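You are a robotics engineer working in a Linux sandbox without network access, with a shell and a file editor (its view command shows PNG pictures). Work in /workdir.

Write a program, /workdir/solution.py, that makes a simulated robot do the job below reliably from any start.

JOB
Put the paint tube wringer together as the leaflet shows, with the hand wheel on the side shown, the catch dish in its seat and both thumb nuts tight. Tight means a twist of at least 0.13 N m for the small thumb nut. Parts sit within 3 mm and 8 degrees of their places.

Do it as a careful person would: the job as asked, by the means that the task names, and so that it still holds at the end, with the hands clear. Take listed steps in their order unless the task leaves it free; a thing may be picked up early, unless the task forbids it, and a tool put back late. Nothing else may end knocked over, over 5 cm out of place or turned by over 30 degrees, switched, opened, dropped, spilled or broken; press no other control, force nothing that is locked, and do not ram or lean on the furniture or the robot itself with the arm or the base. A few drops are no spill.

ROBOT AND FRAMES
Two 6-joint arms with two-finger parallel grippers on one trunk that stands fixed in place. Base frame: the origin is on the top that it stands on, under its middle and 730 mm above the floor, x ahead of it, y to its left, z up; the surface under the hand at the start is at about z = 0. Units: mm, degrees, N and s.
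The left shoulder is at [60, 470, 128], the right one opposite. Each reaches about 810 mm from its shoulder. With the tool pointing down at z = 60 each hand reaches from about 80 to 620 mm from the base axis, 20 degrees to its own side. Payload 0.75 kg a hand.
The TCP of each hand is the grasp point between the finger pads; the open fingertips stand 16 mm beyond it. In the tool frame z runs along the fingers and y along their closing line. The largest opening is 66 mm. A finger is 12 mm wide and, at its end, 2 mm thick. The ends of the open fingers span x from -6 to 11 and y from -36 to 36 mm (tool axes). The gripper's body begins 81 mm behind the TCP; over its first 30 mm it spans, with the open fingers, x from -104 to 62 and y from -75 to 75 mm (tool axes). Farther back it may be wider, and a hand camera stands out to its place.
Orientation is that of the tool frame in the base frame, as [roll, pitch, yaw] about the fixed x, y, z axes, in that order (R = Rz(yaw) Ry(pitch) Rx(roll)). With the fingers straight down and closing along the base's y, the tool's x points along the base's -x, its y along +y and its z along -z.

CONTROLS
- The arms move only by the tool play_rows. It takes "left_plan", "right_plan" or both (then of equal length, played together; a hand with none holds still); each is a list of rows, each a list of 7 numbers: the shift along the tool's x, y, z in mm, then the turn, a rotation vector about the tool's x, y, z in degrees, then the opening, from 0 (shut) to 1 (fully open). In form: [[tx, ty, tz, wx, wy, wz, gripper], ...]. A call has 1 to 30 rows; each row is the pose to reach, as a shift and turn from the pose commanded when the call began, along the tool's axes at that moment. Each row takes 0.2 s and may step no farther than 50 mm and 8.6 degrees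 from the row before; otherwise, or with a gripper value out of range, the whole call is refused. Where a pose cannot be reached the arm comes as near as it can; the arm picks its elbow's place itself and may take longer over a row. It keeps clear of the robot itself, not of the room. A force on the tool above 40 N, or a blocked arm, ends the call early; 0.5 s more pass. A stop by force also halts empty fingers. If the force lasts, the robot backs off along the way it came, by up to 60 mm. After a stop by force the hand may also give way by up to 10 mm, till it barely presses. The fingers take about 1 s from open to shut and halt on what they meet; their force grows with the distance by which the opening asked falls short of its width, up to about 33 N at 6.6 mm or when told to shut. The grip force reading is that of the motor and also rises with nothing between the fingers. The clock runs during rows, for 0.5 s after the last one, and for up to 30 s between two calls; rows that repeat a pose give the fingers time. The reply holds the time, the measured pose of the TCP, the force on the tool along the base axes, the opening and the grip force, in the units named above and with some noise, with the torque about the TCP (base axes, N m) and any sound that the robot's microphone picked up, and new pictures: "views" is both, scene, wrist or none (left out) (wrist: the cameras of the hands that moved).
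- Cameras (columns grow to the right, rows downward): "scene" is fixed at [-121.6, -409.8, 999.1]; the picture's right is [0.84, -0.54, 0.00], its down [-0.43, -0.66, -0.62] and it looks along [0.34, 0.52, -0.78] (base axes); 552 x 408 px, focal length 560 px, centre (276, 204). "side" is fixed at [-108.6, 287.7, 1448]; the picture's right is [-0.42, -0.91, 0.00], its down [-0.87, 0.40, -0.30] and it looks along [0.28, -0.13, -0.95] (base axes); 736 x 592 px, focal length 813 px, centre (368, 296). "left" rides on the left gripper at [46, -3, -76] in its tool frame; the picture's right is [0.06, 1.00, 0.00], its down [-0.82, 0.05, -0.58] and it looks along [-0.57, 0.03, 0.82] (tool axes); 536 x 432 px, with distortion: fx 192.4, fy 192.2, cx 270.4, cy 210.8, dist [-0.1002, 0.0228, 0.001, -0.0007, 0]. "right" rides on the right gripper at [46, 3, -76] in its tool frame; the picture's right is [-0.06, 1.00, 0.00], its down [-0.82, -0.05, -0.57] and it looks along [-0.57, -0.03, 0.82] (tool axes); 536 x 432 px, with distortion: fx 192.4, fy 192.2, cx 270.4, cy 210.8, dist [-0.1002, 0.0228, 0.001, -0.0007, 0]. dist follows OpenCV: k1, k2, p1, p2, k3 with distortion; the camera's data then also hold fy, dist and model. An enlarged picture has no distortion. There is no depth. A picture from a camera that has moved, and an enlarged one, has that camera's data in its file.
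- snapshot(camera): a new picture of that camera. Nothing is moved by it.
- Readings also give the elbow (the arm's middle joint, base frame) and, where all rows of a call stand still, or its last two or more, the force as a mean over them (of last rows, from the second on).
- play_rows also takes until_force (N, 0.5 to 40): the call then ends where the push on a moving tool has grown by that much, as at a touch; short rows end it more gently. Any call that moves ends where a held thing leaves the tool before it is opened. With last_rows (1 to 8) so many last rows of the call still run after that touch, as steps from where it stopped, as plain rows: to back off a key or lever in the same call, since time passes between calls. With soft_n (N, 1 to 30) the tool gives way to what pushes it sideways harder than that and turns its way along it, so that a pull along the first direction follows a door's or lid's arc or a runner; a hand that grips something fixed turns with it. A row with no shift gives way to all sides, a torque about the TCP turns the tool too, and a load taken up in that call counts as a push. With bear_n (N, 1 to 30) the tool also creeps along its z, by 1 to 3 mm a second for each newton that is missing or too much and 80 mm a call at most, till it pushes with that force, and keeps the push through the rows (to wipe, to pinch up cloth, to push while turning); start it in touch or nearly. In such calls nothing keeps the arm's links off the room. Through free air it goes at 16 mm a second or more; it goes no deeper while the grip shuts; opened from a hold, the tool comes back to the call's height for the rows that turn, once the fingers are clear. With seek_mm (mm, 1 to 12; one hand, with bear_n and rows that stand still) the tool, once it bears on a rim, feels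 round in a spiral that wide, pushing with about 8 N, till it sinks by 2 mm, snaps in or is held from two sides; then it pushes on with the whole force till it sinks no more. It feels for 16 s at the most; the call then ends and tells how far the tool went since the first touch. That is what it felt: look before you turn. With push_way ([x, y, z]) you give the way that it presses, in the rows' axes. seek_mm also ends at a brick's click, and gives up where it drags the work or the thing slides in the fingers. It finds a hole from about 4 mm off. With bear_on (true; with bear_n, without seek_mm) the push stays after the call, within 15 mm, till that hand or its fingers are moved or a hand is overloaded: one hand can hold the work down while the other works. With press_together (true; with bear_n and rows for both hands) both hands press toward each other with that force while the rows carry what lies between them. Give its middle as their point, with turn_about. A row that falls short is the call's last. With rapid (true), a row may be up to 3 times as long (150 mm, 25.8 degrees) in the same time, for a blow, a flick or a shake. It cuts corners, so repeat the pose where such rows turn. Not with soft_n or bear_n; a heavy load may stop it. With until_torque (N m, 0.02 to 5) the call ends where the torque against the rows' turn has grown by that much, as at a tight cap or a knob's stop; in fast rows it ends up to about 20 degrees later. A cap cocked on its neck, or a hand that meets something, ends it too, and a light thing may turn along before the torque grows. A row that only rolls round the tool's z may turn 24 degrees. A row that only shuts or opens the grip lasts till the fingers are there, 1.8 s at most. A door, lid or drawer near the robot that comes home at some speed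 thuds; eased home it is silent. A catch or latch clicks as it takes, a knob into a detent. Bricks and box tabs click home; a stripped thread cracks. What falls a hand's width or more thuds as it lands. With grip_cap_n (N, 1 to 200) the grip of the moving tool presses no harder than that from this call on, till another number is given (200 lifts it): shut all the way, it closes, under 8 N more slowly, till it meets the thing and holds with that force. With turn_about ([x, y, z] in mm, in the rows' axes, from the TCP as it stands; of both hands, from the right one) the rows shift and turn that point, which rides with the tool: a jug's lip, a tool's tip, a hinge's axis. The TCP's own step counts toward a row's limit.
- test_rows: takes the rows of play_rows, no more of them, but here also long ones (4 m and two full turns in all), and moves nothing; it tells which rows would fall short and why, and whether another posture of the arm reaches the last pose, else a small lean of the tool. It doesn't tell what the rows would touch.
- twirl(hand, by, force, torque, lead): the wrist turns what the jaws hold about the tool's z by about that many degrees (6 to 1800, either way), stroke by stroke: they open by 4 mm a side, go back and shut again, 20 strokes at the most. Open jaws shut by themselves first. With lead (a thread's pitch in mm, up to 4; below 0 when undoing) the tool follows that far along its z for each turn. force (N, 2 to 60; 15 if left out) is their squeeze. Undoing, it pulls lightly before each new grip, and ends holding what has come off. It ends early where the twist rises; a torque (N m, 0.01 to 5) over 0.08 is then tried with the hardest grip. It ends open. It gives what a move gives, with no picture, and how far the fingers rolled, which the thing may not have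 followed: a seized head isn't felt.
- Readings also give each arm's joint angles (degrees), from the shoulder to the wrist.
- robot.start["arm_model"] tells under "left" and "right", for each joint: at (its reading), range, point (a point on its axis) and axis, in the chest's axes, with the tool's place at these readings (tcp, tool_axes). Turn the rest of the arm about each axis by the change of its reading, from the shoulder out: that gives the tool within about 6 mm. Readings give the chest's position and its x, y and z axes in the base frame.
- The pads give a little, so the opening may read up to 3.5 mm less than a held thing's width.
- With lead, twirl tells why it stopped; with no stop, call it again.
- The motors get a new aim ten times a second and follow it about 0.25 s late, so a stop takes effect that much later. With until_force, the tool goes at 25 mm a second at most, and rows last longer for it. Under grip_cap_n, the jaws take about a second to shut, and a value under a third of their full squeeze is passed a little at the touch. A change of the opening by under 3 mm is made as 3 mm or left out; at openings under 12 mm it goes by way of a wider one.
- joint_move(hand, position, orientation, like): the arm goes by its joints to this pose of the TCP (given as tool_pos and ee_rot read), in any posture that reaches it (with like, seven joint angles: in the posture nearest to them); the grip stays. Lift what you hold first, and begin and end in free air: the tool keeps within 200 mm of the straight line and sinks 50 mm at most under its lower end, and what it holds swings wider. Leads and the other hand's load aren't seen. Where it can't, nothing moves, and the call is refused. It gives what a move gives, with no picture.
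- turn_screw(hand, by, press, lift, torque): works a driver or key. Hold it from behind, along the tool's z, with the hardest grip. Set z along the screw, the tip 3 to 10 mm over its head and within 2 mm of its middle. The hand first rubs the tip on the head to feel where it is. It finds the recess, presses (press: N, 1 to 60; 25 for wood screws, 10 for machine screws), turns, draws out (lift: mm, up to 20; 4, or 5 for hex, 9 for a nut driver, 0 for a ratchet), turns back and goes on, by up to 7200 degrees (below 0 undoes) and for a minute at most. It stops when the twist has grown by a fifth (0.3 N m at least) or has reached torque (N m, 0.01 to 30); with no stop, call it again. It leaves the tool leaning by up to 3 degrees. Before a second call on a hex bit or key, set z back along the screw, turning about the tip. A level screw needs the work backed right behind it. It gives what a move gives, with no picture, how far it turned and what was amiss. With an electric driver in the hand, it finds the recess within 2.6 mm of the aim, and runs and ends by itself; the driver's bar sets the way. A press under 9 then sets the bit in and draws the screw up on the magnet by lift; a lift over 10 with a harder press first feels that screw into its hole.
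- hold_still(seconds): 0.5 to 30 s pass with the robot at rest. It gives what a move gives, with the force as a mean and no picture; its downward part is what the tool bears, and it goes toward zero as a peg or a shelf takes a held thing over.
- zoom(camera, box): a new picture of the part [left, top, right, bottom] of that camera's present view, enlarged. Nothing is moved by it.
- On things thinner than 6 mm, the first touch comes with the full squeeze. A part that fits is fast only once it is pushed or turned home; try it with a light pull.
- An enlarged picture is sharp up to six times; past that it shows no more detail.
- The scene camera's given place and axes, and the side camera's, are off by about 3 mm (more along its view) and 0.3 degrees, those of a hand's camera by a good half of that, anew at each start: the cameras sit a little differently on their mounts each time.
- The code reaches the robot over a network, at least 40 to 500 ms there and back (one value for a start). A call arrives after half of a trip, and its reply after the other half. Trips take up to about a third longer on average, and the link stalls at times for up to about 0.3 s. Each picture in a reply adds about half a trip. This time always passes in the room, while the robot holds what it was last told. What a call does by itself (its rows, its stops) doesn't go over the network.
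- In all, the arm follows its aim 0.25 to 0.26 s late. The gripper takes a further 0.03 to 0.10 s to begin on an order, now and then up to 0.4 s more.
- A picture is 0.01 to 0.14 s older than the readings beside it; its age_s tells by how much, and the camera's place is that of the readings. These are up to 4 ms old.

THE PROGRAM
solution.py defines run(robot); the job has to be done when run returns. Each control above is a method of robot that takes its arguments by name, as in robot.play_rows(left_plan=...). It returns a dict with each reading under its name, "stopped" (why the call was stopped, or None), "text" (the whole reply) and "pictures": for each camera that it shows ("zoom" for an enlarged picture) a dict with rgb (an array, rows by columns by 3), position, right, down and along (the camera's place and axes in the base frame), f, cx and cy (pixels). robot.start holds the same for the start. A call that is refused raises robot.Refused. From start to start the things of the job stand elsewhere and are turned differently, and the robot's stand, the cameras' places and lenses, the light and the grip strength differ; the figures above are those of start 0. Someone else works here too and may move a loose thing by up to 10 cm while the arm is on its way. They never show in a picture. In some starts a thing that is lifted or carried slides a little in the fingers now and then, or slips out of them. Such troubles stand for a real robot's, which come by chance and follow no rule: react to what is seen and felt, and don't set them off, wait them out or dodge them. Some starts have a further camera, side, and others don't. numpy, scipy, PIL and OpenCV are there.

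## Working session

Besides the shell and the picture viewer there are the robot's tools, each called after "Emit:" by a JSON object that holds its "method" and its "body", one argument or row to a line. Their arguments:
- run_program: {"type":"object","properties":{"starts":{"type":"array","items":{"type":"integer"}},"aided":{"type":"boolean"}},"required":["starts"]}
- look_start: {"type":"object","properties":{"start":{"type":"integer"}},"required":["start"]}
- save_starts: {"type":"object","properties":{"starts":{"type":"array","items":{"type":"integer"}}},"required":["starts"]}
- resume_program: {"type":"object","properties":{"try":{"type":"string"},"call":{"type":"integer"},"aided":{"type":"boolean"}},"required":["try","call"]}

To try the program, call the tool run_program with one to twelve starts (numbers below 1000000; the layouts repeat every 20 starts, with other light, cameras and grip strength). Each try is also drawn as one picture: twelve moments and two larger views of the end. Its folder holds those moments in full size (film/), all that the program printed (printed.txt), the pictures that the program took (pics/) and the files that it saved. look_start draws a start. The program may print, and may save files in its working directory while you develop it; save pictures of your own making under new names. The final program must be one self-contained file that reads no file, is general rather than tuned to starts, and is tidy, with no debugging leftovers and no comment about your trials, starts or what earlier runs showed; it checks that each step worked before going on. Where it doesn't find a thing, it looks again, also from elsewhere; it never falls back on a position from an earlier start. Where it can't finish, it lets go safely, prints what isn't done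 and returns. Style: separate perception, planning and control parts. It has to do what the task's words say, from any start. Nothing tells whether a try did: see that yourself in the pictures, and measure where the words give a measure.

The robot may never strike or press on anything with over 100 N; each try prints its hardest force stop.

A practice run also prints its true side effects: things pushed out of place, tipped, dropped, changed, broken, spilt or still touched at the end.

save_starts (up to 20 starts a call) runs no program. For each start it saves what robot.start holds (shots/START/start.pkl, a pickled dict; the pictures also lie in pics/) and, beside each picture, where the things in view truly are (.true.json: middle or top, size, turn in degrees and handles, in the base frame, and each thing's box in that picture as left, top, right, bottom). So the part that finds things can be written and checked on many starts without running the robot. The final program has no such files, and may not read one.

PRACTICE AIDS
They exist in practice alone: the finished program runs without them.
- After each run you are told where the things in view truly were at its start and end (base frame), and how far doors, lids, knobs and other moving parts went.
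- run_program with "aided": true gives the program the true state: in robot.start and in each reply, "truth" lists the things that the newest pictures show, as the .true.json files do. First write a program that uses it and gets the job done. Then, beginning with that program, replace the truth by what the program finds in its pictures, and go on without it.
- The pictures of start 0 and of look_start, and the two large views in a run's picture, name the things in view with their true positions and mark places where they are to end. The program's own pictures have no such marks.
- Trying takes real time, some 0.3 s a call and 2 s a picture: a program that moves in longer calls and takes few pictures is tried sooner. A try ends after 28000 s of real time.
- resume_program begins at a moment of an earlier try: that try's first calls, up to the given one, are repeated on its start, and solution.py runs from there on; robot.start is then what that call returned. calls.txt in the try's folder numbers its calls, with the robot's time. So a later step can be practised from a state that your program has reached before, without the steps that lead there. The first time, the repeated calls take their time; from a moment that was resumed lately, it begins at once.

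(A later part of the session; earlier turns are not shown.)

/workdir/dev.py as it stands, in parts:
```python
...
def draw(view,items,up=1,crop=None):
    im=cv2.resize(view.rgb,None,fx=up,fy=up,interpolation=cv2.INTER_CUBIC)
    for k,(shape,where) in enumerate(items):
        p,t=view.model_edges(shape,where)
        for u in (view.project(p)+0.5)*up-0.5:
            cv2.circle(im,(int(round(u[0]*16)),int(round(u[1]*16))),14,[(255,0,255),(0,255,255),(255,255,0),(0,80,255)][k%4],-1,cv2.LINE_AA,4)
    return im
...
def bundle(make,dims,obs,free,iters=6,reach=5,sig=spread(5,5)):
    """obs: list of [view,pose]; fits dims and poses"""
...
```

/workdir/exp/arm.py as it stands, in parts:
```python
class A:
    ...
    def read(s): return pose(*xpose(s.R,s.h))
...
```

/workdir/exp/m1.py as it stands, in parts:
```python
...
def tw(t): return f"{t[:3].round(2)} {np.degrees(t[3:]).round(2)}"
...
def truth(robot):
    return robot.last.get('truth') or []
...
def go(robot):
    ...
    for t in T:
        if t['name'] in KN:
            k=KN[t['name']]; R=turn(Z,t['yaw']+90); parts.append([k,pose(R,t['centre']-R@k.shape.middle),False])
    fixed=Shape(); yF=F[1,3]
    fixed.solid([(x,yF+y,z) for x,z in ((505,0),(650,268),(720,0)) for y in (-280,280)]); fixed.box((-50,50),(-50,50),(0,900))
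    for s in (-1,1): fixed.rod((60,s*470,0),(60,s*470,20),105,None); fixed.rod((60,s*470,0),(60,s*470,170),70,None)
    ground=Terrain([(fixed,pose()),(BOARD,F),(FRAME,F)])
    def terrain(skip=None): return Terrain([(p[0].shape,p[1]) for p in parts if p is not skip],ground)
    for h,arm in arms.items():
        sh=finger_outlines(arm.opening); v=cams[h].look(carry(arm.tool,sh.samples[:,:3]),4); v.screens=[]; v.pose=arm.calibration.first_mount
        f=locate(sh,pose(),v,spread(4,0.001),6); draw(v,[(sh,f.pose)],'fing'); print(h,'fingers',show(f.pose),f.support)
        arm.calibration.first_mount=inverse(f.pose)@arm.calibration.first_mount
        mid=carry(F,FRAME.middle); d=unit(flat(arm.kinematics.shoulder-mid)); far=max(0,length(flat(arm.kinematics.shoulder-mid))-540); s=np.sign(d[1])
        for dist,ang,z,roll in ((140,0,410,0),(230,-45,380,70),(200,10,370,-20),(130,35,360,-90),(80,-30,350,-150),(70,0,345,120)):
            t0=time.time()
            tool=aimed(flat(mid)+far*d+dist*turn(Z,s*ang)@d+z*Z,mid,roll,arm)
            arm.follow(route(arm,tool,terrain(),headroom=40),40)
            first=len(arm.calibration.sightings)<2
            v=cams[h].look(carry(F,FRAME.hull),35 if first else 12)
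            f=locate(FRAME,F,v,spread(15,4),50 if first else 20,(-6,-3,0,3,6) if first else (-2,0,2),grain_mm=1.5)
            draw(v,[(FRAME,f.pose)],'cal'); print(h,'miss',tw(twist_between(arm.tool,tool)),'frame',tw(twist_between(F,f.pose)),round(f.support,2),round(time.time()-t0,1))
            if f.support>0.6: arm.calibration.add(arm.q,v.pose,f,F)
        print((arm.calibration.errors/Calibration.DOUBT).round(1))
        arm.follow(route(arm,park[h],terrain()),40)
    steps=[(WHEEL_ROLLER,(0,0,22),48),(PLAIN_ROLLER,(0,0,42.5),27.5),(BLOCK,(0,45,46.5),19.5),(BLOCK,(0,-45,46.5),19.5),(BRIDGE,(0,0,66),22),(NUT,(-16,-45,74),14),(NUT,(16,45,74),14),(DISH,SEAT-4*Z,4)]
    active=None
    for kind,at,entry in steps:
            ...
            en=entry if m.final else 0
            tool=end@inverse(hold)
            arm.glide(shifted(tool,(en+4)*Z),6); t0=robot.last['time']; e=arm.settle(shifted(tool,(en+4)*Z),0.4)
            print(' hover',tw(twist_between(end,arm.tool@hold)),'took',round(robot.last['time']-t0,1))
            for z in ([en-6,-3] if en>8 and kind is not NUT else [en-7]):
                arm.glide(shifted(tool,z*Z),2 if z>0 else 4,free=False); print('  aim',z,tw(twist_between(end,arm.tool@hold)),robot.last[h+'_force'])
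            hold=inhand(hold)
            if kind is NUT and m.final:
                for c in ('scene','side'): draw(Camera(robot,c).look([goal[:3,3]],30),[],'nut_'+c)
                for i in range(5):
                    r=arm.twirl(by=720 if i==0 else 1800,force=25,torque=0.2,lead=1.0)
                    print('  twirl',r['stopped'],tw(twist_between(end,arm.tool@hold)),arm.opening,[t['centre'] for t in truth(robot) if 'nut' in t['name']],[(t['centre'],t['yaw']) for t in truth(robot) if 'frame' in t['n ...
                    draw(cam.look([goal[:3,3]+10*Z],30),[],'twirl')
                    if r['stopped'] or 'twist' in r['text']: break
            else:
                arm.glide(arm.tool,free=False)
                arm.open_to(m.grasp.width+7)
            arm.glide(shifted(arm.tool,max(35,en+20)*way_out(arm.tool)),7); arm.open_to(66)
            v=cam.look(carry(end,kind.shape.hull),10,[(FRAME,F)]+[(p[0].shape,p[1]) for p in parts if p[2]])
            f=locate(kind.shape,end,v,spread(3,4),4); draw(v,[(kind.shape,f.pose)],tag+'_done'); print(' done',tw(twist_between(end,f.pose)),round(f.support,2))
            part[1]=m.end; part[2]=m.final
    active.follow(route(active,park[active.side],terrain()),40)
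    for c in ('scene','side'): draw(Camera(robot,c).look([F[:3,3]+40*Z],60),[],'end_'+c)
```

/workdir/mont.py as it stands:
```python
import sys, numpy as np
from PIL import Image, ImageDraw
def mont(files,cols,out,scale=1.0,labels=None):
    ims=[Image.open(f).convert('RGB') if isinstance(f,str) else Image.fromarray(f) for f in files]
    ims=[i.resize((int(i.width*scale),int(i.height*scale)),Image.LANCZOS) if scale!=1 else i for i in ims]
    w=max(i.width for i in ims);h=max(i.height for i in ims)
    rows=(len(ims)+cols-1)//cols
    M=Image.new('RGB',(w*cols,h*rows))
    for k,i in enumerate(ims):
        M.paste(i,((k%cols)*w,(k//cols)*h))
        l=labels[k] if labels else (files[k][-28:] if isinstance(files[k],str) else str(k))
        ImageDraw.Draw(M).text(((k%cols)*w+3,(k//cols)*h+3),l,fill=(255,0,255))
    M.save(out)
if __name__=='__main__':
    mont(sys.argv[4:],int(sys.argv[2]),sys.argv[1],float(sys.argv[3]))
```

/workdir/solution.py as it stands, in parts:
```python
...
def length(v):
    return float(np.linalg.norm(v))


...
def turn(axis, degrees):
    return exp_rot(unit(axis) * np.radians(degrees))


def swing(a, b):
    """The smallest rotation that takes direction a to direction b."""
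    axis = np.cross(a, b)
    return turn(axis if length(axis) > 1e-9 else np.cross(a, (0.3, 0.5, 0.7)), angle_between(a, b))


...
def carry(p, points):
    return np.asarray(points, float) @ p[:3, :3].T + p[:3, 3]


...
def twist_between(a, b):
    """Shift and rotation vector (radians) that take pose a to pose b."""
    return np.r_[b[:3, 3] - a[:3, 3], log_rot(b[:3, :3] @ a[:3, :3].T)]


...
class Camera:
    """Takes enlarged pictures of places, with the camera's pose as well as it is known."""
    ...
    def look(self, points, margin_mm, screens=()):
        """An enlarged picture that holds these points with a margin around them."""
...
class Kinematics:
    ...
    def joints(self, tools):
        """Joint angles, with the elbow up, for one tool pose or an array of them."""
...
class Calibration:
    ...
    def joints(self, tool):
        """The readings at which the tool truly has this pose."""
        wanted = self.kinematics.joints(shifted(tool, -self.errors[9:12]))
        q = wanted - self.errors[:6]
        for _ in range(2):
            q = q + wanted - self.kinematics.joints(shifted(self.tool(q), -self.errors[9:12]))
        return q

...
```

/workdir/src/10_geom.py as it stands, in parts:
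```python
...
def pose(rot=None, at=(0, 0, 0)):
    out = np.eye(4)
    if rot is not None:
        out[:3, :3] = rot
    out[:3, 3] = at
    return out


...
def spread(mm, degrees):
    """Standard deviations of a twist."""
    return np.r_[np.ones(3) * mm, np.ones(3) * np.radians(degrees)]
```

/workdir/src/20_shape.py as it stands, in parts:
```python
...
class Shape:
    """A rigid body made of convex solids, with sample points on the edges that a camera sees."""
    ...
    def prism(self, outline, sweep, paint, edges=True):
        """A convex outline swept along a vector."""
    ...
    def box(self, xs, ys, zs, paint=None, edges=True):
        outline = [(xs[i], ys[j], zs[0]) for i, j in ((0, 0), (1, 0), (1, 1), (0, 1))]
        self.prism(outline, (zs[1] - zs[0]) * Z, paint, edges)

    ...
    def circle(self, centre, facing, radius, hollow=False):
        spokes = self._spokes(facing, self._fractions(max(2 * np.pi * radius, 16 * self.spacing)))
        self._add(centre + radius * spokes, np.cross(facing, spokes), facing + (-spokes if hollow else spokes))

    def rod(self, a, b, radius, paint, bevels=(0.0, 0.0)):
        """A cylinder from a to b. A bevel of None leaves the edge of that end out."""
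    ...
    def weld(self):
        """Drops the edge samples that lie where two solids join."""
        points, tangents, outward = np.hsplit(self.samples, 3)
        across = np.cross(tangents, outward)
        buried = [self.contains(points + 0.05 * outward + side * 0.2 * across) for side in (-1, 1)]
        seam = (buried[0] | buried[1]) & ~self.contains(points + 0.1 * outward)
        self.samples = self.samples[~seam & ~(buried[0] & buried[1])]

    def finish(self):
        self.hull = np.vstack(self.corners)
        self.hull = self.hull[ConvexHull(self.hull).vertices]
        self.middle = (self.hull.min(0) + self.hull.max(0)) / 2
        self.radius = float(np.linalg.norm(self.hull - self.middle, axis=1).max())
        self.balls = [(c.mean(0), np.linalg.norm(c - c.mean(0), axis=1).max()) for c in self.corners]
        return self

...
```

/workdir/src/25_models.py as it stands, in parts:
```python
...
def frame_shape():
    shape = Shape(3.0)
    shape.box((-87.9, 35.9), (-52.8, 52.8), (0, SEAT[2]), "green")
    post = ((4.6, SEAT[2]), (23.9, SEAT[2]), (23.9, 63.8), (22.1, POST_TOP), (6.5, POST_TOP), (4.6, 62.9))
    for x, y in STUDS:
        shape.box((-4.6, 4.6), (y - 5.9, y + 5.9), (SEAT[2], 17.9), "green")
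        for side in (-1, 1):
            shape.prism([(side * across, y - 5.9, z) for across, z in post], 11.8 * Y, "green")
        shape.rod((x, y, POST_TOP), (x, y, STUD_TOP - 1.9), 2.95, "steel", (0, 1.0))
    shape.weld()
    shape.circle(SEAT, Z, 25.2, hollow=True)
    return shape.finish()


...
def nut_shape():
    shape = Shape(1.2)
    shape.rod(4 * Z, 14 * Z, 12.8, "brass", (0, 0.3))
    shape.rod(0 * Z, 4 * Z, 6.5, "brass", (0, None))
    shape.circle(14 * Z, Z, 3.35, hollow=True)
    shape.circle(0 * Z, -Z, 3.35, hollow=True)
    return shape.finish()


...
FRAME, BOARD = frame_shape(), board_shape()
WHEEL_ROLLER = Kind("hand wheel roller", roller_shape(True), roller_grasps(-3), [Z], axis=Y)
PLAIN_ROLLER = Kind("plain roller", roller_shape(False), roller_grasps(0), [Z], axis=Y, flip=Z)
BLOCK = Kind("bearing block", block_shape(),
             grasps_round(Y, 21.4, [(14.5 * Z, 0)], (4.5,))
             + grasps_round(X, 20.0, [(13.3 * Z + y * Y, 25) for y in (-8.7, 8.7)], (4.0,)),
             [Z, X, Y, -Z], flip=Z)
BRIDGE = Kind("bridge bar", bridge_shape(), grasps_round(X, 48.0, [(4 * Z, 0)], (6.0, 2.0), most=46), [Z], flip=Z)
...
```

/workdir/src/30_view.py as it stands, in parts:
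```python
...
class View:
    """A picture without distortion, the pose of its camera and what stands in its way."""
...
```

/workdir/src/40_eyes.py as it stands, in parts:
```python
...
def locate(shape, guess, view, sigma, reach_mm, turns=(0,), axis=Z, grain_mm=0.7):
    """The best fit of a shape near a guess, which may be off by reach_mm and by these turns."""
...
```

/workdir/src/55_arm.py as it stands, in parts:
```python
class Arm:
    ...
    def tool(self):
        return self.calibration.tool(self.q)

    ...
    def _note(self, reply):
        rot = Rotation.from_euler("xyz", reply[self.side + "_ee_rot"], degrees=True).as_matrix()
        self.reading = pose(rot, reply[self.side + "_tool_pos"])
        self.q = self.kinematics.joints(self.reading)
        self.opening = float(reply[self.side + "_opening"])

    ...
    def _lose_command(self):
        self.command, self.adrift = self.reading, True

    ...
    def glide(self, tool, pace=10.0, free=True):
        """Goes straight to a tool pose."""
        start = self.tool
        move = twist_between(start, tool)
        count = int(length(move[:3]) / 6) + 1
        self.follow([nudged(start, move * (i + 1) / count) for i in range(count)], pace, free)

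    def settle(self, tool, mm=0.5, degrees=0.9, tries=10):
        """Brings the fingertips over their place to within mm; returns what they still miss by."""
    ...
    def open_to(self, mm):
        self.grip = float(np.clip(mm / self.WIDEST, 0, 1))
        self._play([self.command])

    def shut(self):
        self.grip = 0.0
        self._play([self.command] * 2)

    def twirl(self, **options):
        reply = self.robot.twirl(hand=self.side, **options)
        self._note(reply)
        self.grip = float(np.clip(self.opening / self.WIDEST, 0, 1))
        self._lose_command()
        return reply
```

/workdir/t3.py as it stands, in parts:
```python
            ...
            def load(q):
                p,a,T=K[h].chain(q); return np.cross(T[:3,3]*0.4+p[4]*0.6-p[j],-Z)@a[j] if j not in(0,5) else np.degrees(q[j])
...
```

View /workdir/v/a.png

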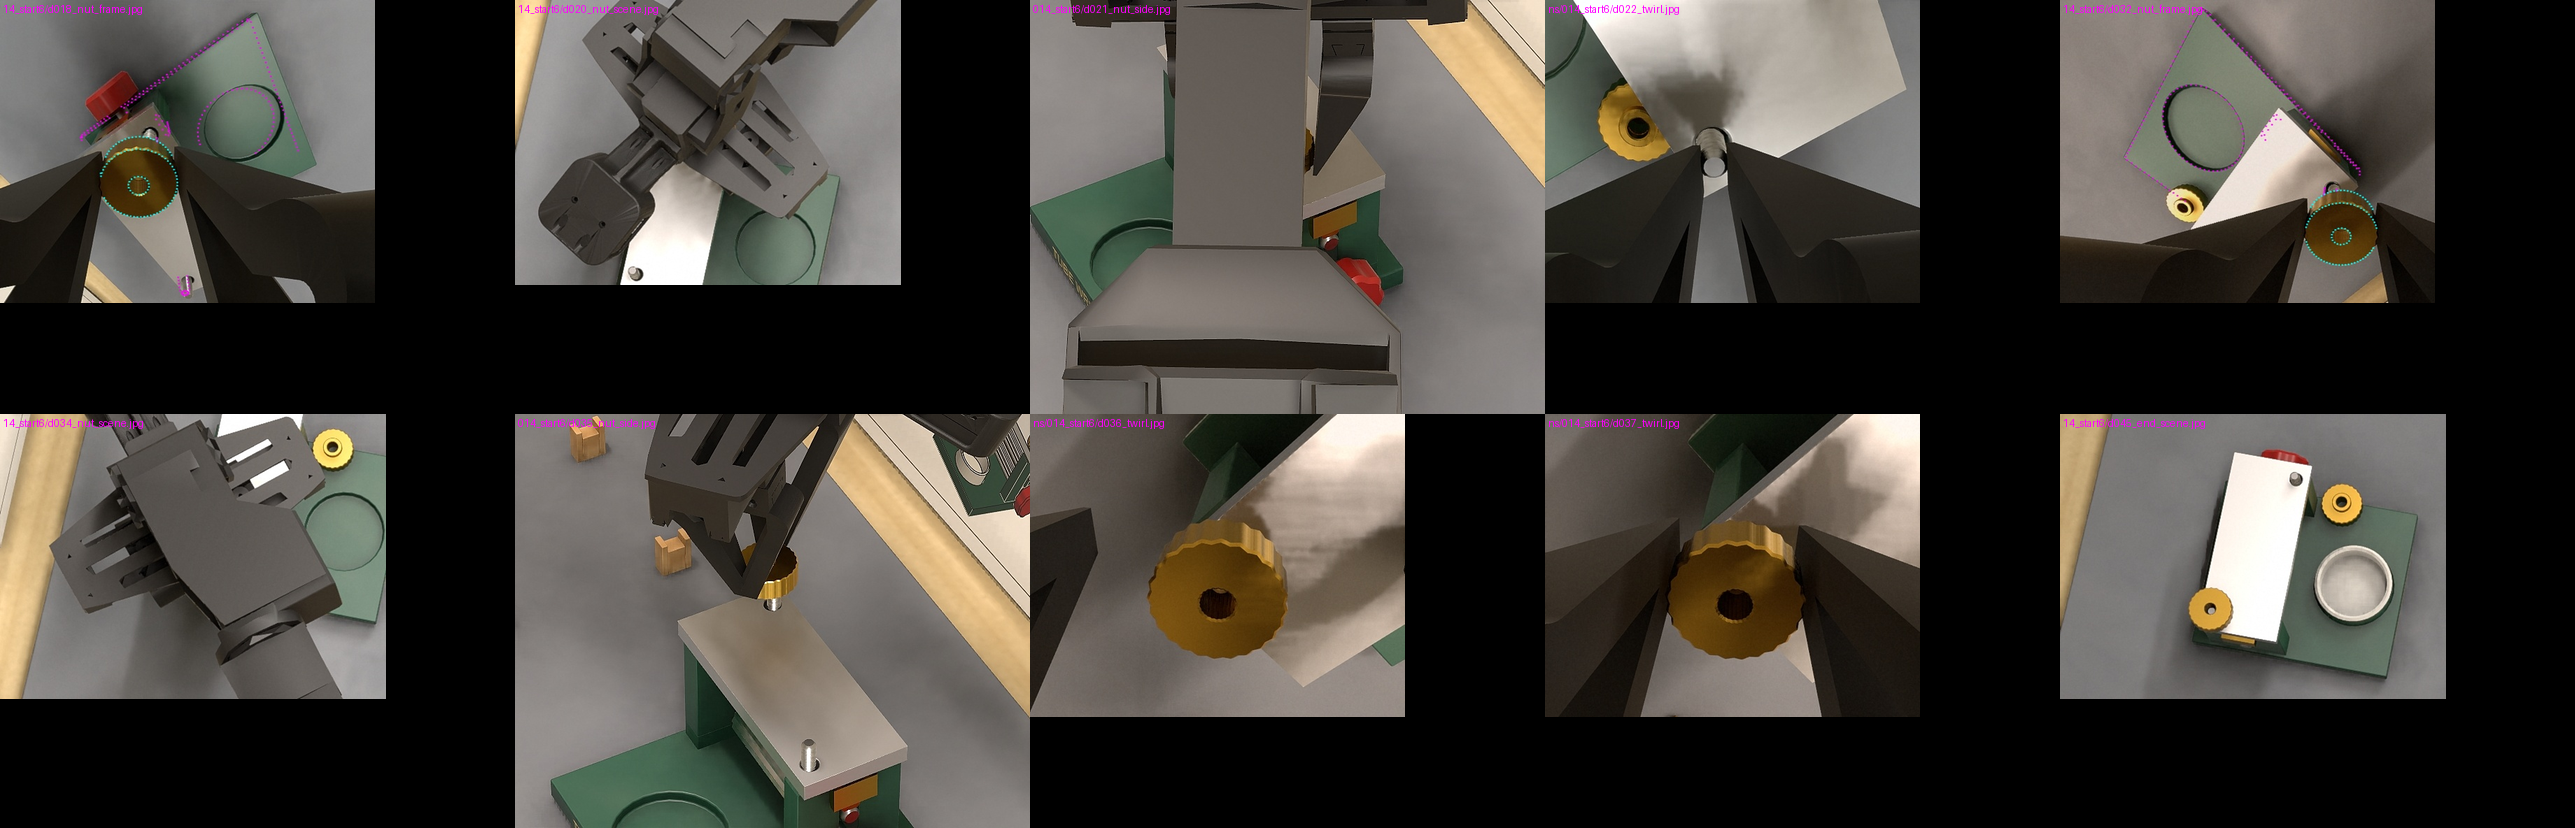

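```bash
cd /workdir && cat > t10.py <<'EOF'
from dev import *
import inspect
def mkview(r):
    v=View(dict(rgb=r['rgb'],f=r['f'],cx=r['centre'][0]+.5,cy=r['centre'][1]+.5,right=X,down=Y,along=Z,position=0*X)); v.pose=r['pose']; return v
def frame(back=35.9,top=9.8,yi=39.1,yo=50.9,xi=4.6,xo=23.9,h=66,ch=1.9,cz=3.1,co=1.8,coz=2.2,sr=2.95,sh=88,tr=2.1,dx=-57.1,dr=25.2,w=52.8,front=87.9,sz=6,dr2=24.6):
    s=Shape(2.0)
    s.box((-front,back),(-w,w),(0,top),'green')
    for k in (-1,1):
        s.box((-xi,xi),sorted((k*yi,k*yo)),(top,17.9),'green')
        for j in (-1,1):
            s.prism([(j*x,k*yi,z) for x,z in ((xi,top),(xo,top),(xo,h-coz),(xo-co,h),(xi+ch,h),(xi,h-cz))],k*(yo-yi)*Y,'green')
        s.rod((k*16,k*45,h),(k*16,k*45,84),sr,'steel',(0,None))
    s.weld()
    for k in (-1,1): s.circle(np.array([k*16,k*45,sh]),Z,tr)
    s.circle(np.array([dx,0,top]),Z,dr,True)
    return s.finish()
if __name__=='__main__':
    dims={k:float(p.default) for k,p in inspect.signature(frame).parameters.items()}; s=frame(); obs=[]
    for D,y in (('011_start9',5),('012_start3',55),('012_start6',55)):
        for r in pickle.load(open(f'runs/{D}/rec.pkl','rb'))[:27]:
            if r['tag'] in('cal','roller_done'):
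                v=mkview(r); F=r['where'][0] if r['tag']=='cal' else pose(None,(360,y,12))
                if r['tag']!='cal': v.screens=[(WHEEL_ROLLER.shape,r['where'][0])]
                f=locate(s,F,v,spread(2,.5),2); obs.append([v,f.pose])
    free=[k for k in dims if k not in ('sz','dr2')]
    bundle(frame,dims,obs,free,6,5); bundle(frame,dims,obs,free,6,3)
    s=frame(**dims)
    R=pickle.load(open('runs/014_start6/rec.pkl','rb'))
    up=lambda im,x,y,h: cv2.resize(im[y-h:y+h,x-h:x+h],(420,420),interpolation=cv2.INTER_CUBIC)
    mont([draw(obs[-1][0],[(s,obs[-1][1])]),up(R[-2]['rgb'],362,128,40),up(R[34]['rgb'],420,490,40),up(R[-1]['rgb'],368,296,200)],4,'v/a.png')
EOF
python3 t10.py
```

```text
back=35.89(0.03) top=9.85(0.04) yi=39.11(0.01) yo=50.85(0.02) xi=4.56(0.01) xo=23.86(0.01) h=66.06(0.05) ch=1.88(0.02) cz=3.12(0.05) co=1.77(0.02) coz=1.94(0.05) sr=2.96(0.01) sh=86.29(0.07) tr=1.93(0.01) dx=-57.09(0.03) dr=25.12(0.01) w=52.69(0.02) front=87.66(0.04) [0.87 0.84 0.87 0.88 0.87 0.85 0.84 0.85 0.83 0.84 0.83 0.84 0.8  0.86 0.81 0.86 0.87 0.86 0.86 0.86 0.88 0.85 0.85 0.85 0.82 0.79 0.78 0.88 0.83 0.86 0.89 0.87 0.87
 0.86 0.87 0.86 0.85 0.84 0.82 0.82 0.82]
back=35.90(0.03) top=9.71(0.04) yi=39.12(0.01) yo=50.85(0.02) xi=4.56(0.01) xo=23.86(0.01) h=65.96(0.05) ch=1.88(0.02) cz=3.11(0.05) co=1.77(0.02) coz=1.94(0.05) sr=2.96(0.01) sh=86.20(0.07) tr=1.93(0.01) dx=-57.07(0.03) dr=25.14(0.01) w=52.70(0.02) front=87.66(0.04) [0.87 0.84 0.87 0.88 0.87 0.86 0.84 0.85 0.83 0.85 0.82 0.84 0.8  0.86 0.8  0.86 0.87 0.87 0.86 0.86 0.88 0.86 0.85 0.85 0.83 0.8  0.78 0.88 0.84 0.86 0.89 0.87 0.88
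 0.86 0.87 0.87 0.86 0.84 0.82 0.82 0.82]
```

View /workdir/v/a.png

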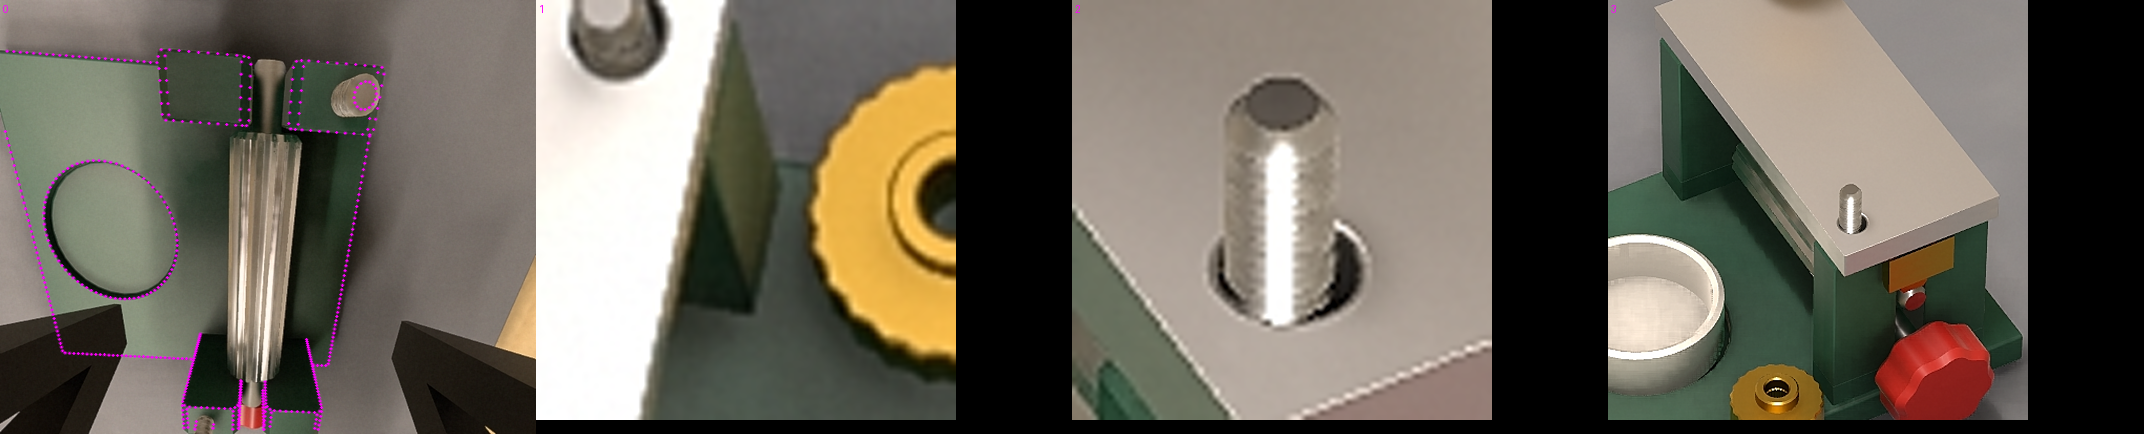

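```bash
cd /workdir && python3 - <<'EOF'
p='src/25_models.py'; s=open(p).read()
s=s.replace('4 * Z, 6.5, "brass"','4 * Z, 5.7, "brass"').replace("(-87.9, 35.9), (-52.8, 52.8)","(-87.7, 35.9), (-52.7, 52.7)").replace("Z, 25.2, hollow","Z, 25.15, hollow")
open(p,'w').write(s)
p='src/55_arm.py'; s=open(p).read()
s=s[:s.index("    def twirl(")]+'''    def roll(self, degrees, pace, **options):
        """Rolls the tool about its z by pace degrees a row; returns the reply."""
        count = int(np.ceil(abs(degrees) / pace))
        rows = [[0, 0, 0, 0, 0, float(degrees * (i + 1) / count), self.grip] for i in range(count)]
        reply = self.robot.play_rows(**{self.side + "_plan": rows + rows[-1:] * 3}, **options)
        self.command = self.command @ pose(turn(Z, degrees))
        self._note(reply)
        if reply["stopped"]:
            self._lose_command()
        return reply
'''
open(p,'w').write(s)
p='exp/m1.py'; s=open(p).read()
a=s.index("                for c in ('scene','side'): draw(Camera(robot,c).look([goal"); b=s.index("            else:\n                arm.glide(arm.tool,free=False)")
s=s[:a]+'''                tight=False
                for i in range(14):
                    while not tight:
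                        left=163-np.degrees(arm.kinematics.joints(arm.command)[5])
                        if left<3: break
                        slow=(arm.tool@hold)[2,3]-end[2,3]<2.2
                        r=arm.roll(min(left,10 if slow else 400),5 if slow else 23.5)
                        lag=np.degrees(arm.kinematics.joints(arm.command)[5]-arm.q[5])
                        fr=[(t['centre'],t['yaw']) for t in truth(robot) if 'frame' in t['name']]
                        if not slow or lag>0.9 or left<13: print('  roll',i,round(np.degrees(arm.q[5]),1),'lag',round(lag,2),r[h+'_wrist_torque'][2],r[h+'_mean force'],twist_between(end,arm.tool@hold)[:3],[(t['centre'][2],t['yaw']) for t in truth(robot) if 'nut' in t['name'] and length(t['centre']-goal[:3,3])<30],fr)
                        if lag>3 or (fr and abs(fr[0][1]+90)>12): tight=True
                    arm.glide(arm.tool,free=False); arm.open_to(36)
                    if tight: break
                    z=(arm.tool@hold)[2,3]-end[2,3]
                    arm.roll(-163-np.degrees(arm.kinematics.joints(arm.command)[5]),23.5)
                    tz=[t['centre'][2]-93 for t in truth(robot) if 'nut' in t['name'] and length(t['centre']-goal[:3,3])<30]
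                    c=pose(swing(arm.tool[:3,2],-Z)@arm.tool[:3,:3],end[:3,3]+(19+(tz[0] if tz else z))*Z); print('   back',tw(twist_between(c,arm.tool)))
                    arm.settle(c,0.9,1.5); arm.shut(); hold=pose(turn(X,180),19*Z)
                return
'''+s[b:]
s=s.replace("v=cams[h].look(carry(F,FRAME.hull),35 if first else 12)","v=cams[h].look(carry(F,FRAME.hull),35 if first else 12,[(k.shape,F@pose(None,a)) for k,a in ((WHEEL_ROLLER,(0,0,23)),(PLAIN_ROLLER,(0,0,43)),(BLOCK,(0,45,47)),(BLOCK,(0,-45,47)),(BRIDGE,(0,0,66.5)))] if RESUME else [])")
s=s.replace("    for h,arm in arms.items():\n","    for h,arm in arms.items():\n        if RESUME and h=='left': continue\n")
open(p,'w').write(s)
EOF
cat src/*.py exp/m1.py > solution.py
```

```text
(no output)
```

Emit:
{"method": "resume_program", "body": {
  "try": "012_start6",
  "call": 172,
  "aided": true
}}

```text
start 6: the program ran to its end; ended at 631 s after 175 calls; force stops 0; side effects: wringer bridge is still touched; picture: runs/015_start6/film.png
truly, at the start (base frame, mm): hand wheel roller middle [293.0, 172.0, 25.0], turned -38.0 degrees; plain roller middle [384.0, 260.0, 30.0], turned -90.0 degrees; bearing block middle [393.0, 355.0, 22.0], turned -103.0 degrees; bearing block middle [407.0, 457.0, 22.0], turned -13.0 degrees; bridge bar middle [385.0, -140.0, 26.0], turned -90.0 degrees; catch dish middle [452.0, -311.0, 21.0], turned 175.0 degrees; small thumb nut middle [211.0, -302.0, 19.0], turned -39.0 degrees; small thumb nut middle [449.0, -169.0, 19.0], turned -179.0 degrees; wringer frame middle [334.0, 55.0, 56.0], turned -90.0 degrees; tube wringer board middle [340.0, 55.0, 15.0], turned -90.0 degrees; tube wringer leaflet middle [613.0, 86.0, 133.0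], turned -89.0 degrees
truly, at the end (base frame, mm): hand wheel roller middle [343.0, 23.0, 36.0], turned -105.0 degrees; plain roller middle [345.0, 32.0, 56.0], turned -105.0 degrees; bearing block middle [356.0, 75.0, 69.0], turned -105.0 degrees; bearing block middle [334.0, -11.0, 69.0], turned 75.0 degrees; bridge bar middle [344.0, 32.0, 84.0], turned -105.0 degrees; catch dish middle [452.0, -311.0, 21.0], turned 175.0 degrees; small thumb nut middle [318.0, -8.0, 95.0], turned 124.0 degrees; small thumb nut middle [449.0, -169.0, 19.0], turned -179.0 degrees; wringer frame middle [320.0, 38.0, 56.0], turned -105.0 degrees; tube wringer board middle [340.0, 55.0, 15.0], turned -90.0 degrees; tube wringer leaflet middle [613.0, 86.0, 133.0], turned -89.0 degrees
 final True 22 [ 211.31 -301.61   31.  ] [-180.    0. -129.] -> [344.25  10.43 105.  ] [ 180.    0. -120.] 0.3 t 358.6
 seen [-2.55  1.07 -1.  ] [ 1.39 -1.3  -4.04] 0.75
 at grasp [0.52 0.18 1.08] [-0.05 -0.13 -0.18]
 shut 24.8 33.1 [0.42 0.18 1.08] [-0.05 -0.13 -0.18]
 in hand [-1.48 -0.13  1.99] [-0.22  1.56 -0.  ] 0.78 24.8
 in hand [ 0.12  0.08 -0.19] [-0.2   0.15  0.01] 0.77 24.8
 frame [0.44 0.55 0.71] [-0.03  0.14 -0.02] 0.79 201
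 hover [-0.08 -0.34 18.8 ] [ 0.09 -0.01  0.11] took 6.8
  aim 7 [0.09 1.21 8.19] [ 0.18 -0.06  0.11] [2.0, 4.1, 2.7]
 in hand [-0.07  0.1  -0.38] [-0.63 -2.19 -0.  ] 0.77 24.8
  roll 0 162.8 lag 0.21 0.14 [3.61, 5.31, 1.46] [-1.01 -0.85  5.24] [(101.0, 163.0)] [([334.0, 55.0, 56.0], -90.0)]
   back [-0.11  1.59  1.27] [ 1.61 -1.4  -0.  ]
  roll 1 162.7 lag 0.32 0.14 [0.8, 0.85, 1.58] [-0.83  0.28  7.29] [(100.0, -162.0)] [([334.0, 55.0, 56.0], -90.0)]
   back [-0.26  0.1  -0.59] [-0.14  0.11 -0.  ]
  roll 2 162.6 lag 0.36 0.17 [0.37, -0.52, 1.27] [-0.47  1.11  5.67] [(99.0, -124.0)] [([334.0, 55.0, 56.0], -90.0)]
   back [ 0.03  1.4  -0.41] [0.08 0.17 0.  ]
  roll 3 162.7 lag 0.3 0.18 [-5.24, -9.11, -0.11] [-0.62  0.81  2.61] [(98.0, -90.0)] [([334.0, 55.0, 56.0], -90.0)]
   back [ 0.12  1.78 -2.3 ] [ 0.07  0.03 -0.  ]
  roll 4 162.5 lag 0.46 0.15 [-5.78, -10.11, -0.49] [-1.14 -0.04  5.28] [(97.0, -56.0)] [([334.0, 55.0, 56.0], -90.0)]
   back [-0.86 -0.41  3.29] [-0.07  0.18  0.  ]
  roll 5 162.5 lag 0.5 0.13 [7.32, 10.87, 5.36] [-0.85 -0.38  3.88] [(96.0, -22.0)] [([334.0, 55.0, 56.0], -90.0)]
   back [-1.06 -0.51  4.59] [-0.06  0.17 -0.  ]
  roll 6 162.4 lag 0.63 0.16 [5.44, 8.63, 3.56] [-0.81  0.43  3.3 ] [(96.0, 13.0)] [([334.0, 55.0, 56.0], -90.0)]
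   back [-0.59  0.44 -3.6 ] [-0.21  0.18  0.  ]
  roll 7 86.3 lag 1.02 0.44 [1.19, 0.57, 0.17] [-1.49 -0.13  1.38] [(95.0, 141.0)] [([334.0, 55.0, 56.0], -90.0)]
   ! play_rows 546.0 stopped in row 4 (right hand): the held thing left the tool; the commanded pose is now the measured one
  roll 7 162.5 lag 0.0 0.02 [-5.28, -6.56, -4.75] [-2.03  3.88  4.16] [(95.0, 130.0)] [([335.0, 44.0, 56.0], -98.0)]
   back [-1.66  4.3   9.92] [ 1.3  -0.44  0.  ]
  roll 8 162.4 lag 0.62 0.12 [6.98, 10.6, 2.78] [2.83 0.67 2.91] [(95.0, 129.0)] [([334.0, 42.0, 56.0], -100.0)]
   back [-13.4   10.15   4.88] [ 1.05  0.15 -0.  ]
  roll 9 162.5 lag 0.46 0.15 [1.98, 1.0, 1.46] [ 21.02 -15.56  -0.42] [(95.0, 138.0)] [([338.0, 31.0, 56.0], -90.0)]
   back [ 52.21 -39.23  -0.34] [-3.39 -2.53 -0.  ]
```

```bash
cd /workdir && ls && wc -l src/*.py exp/*.py
```

```text
cal.pkl
dev.py
exp
fing.pkl
mont.py
pics
plot.py
runs
shots
solution.py
src
start0
t1.py
t10.py
t2.py
t3.py
t4.py
t5.py
t6.py
t7.py
t8.py
t9.py
v
   15 src/00_head.py
  100 src/10_geom.py
  138 src/20_shape.py
  202 src/25_models.py
  199 src/30_view.py
   46 src/40_eyes.py
  118 src/50_kin.py
  155 src/55_arm.py
  187 src/60_plan.py
   25 exp/arm.py
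   34 exp/base.py
   26 exp/e1.py
   39 exp/e2.py
   28 exp/e3.py
   37 exp/e4.py
   18 exp/e5.py
  148 exp/m1.py
 1515 total
```

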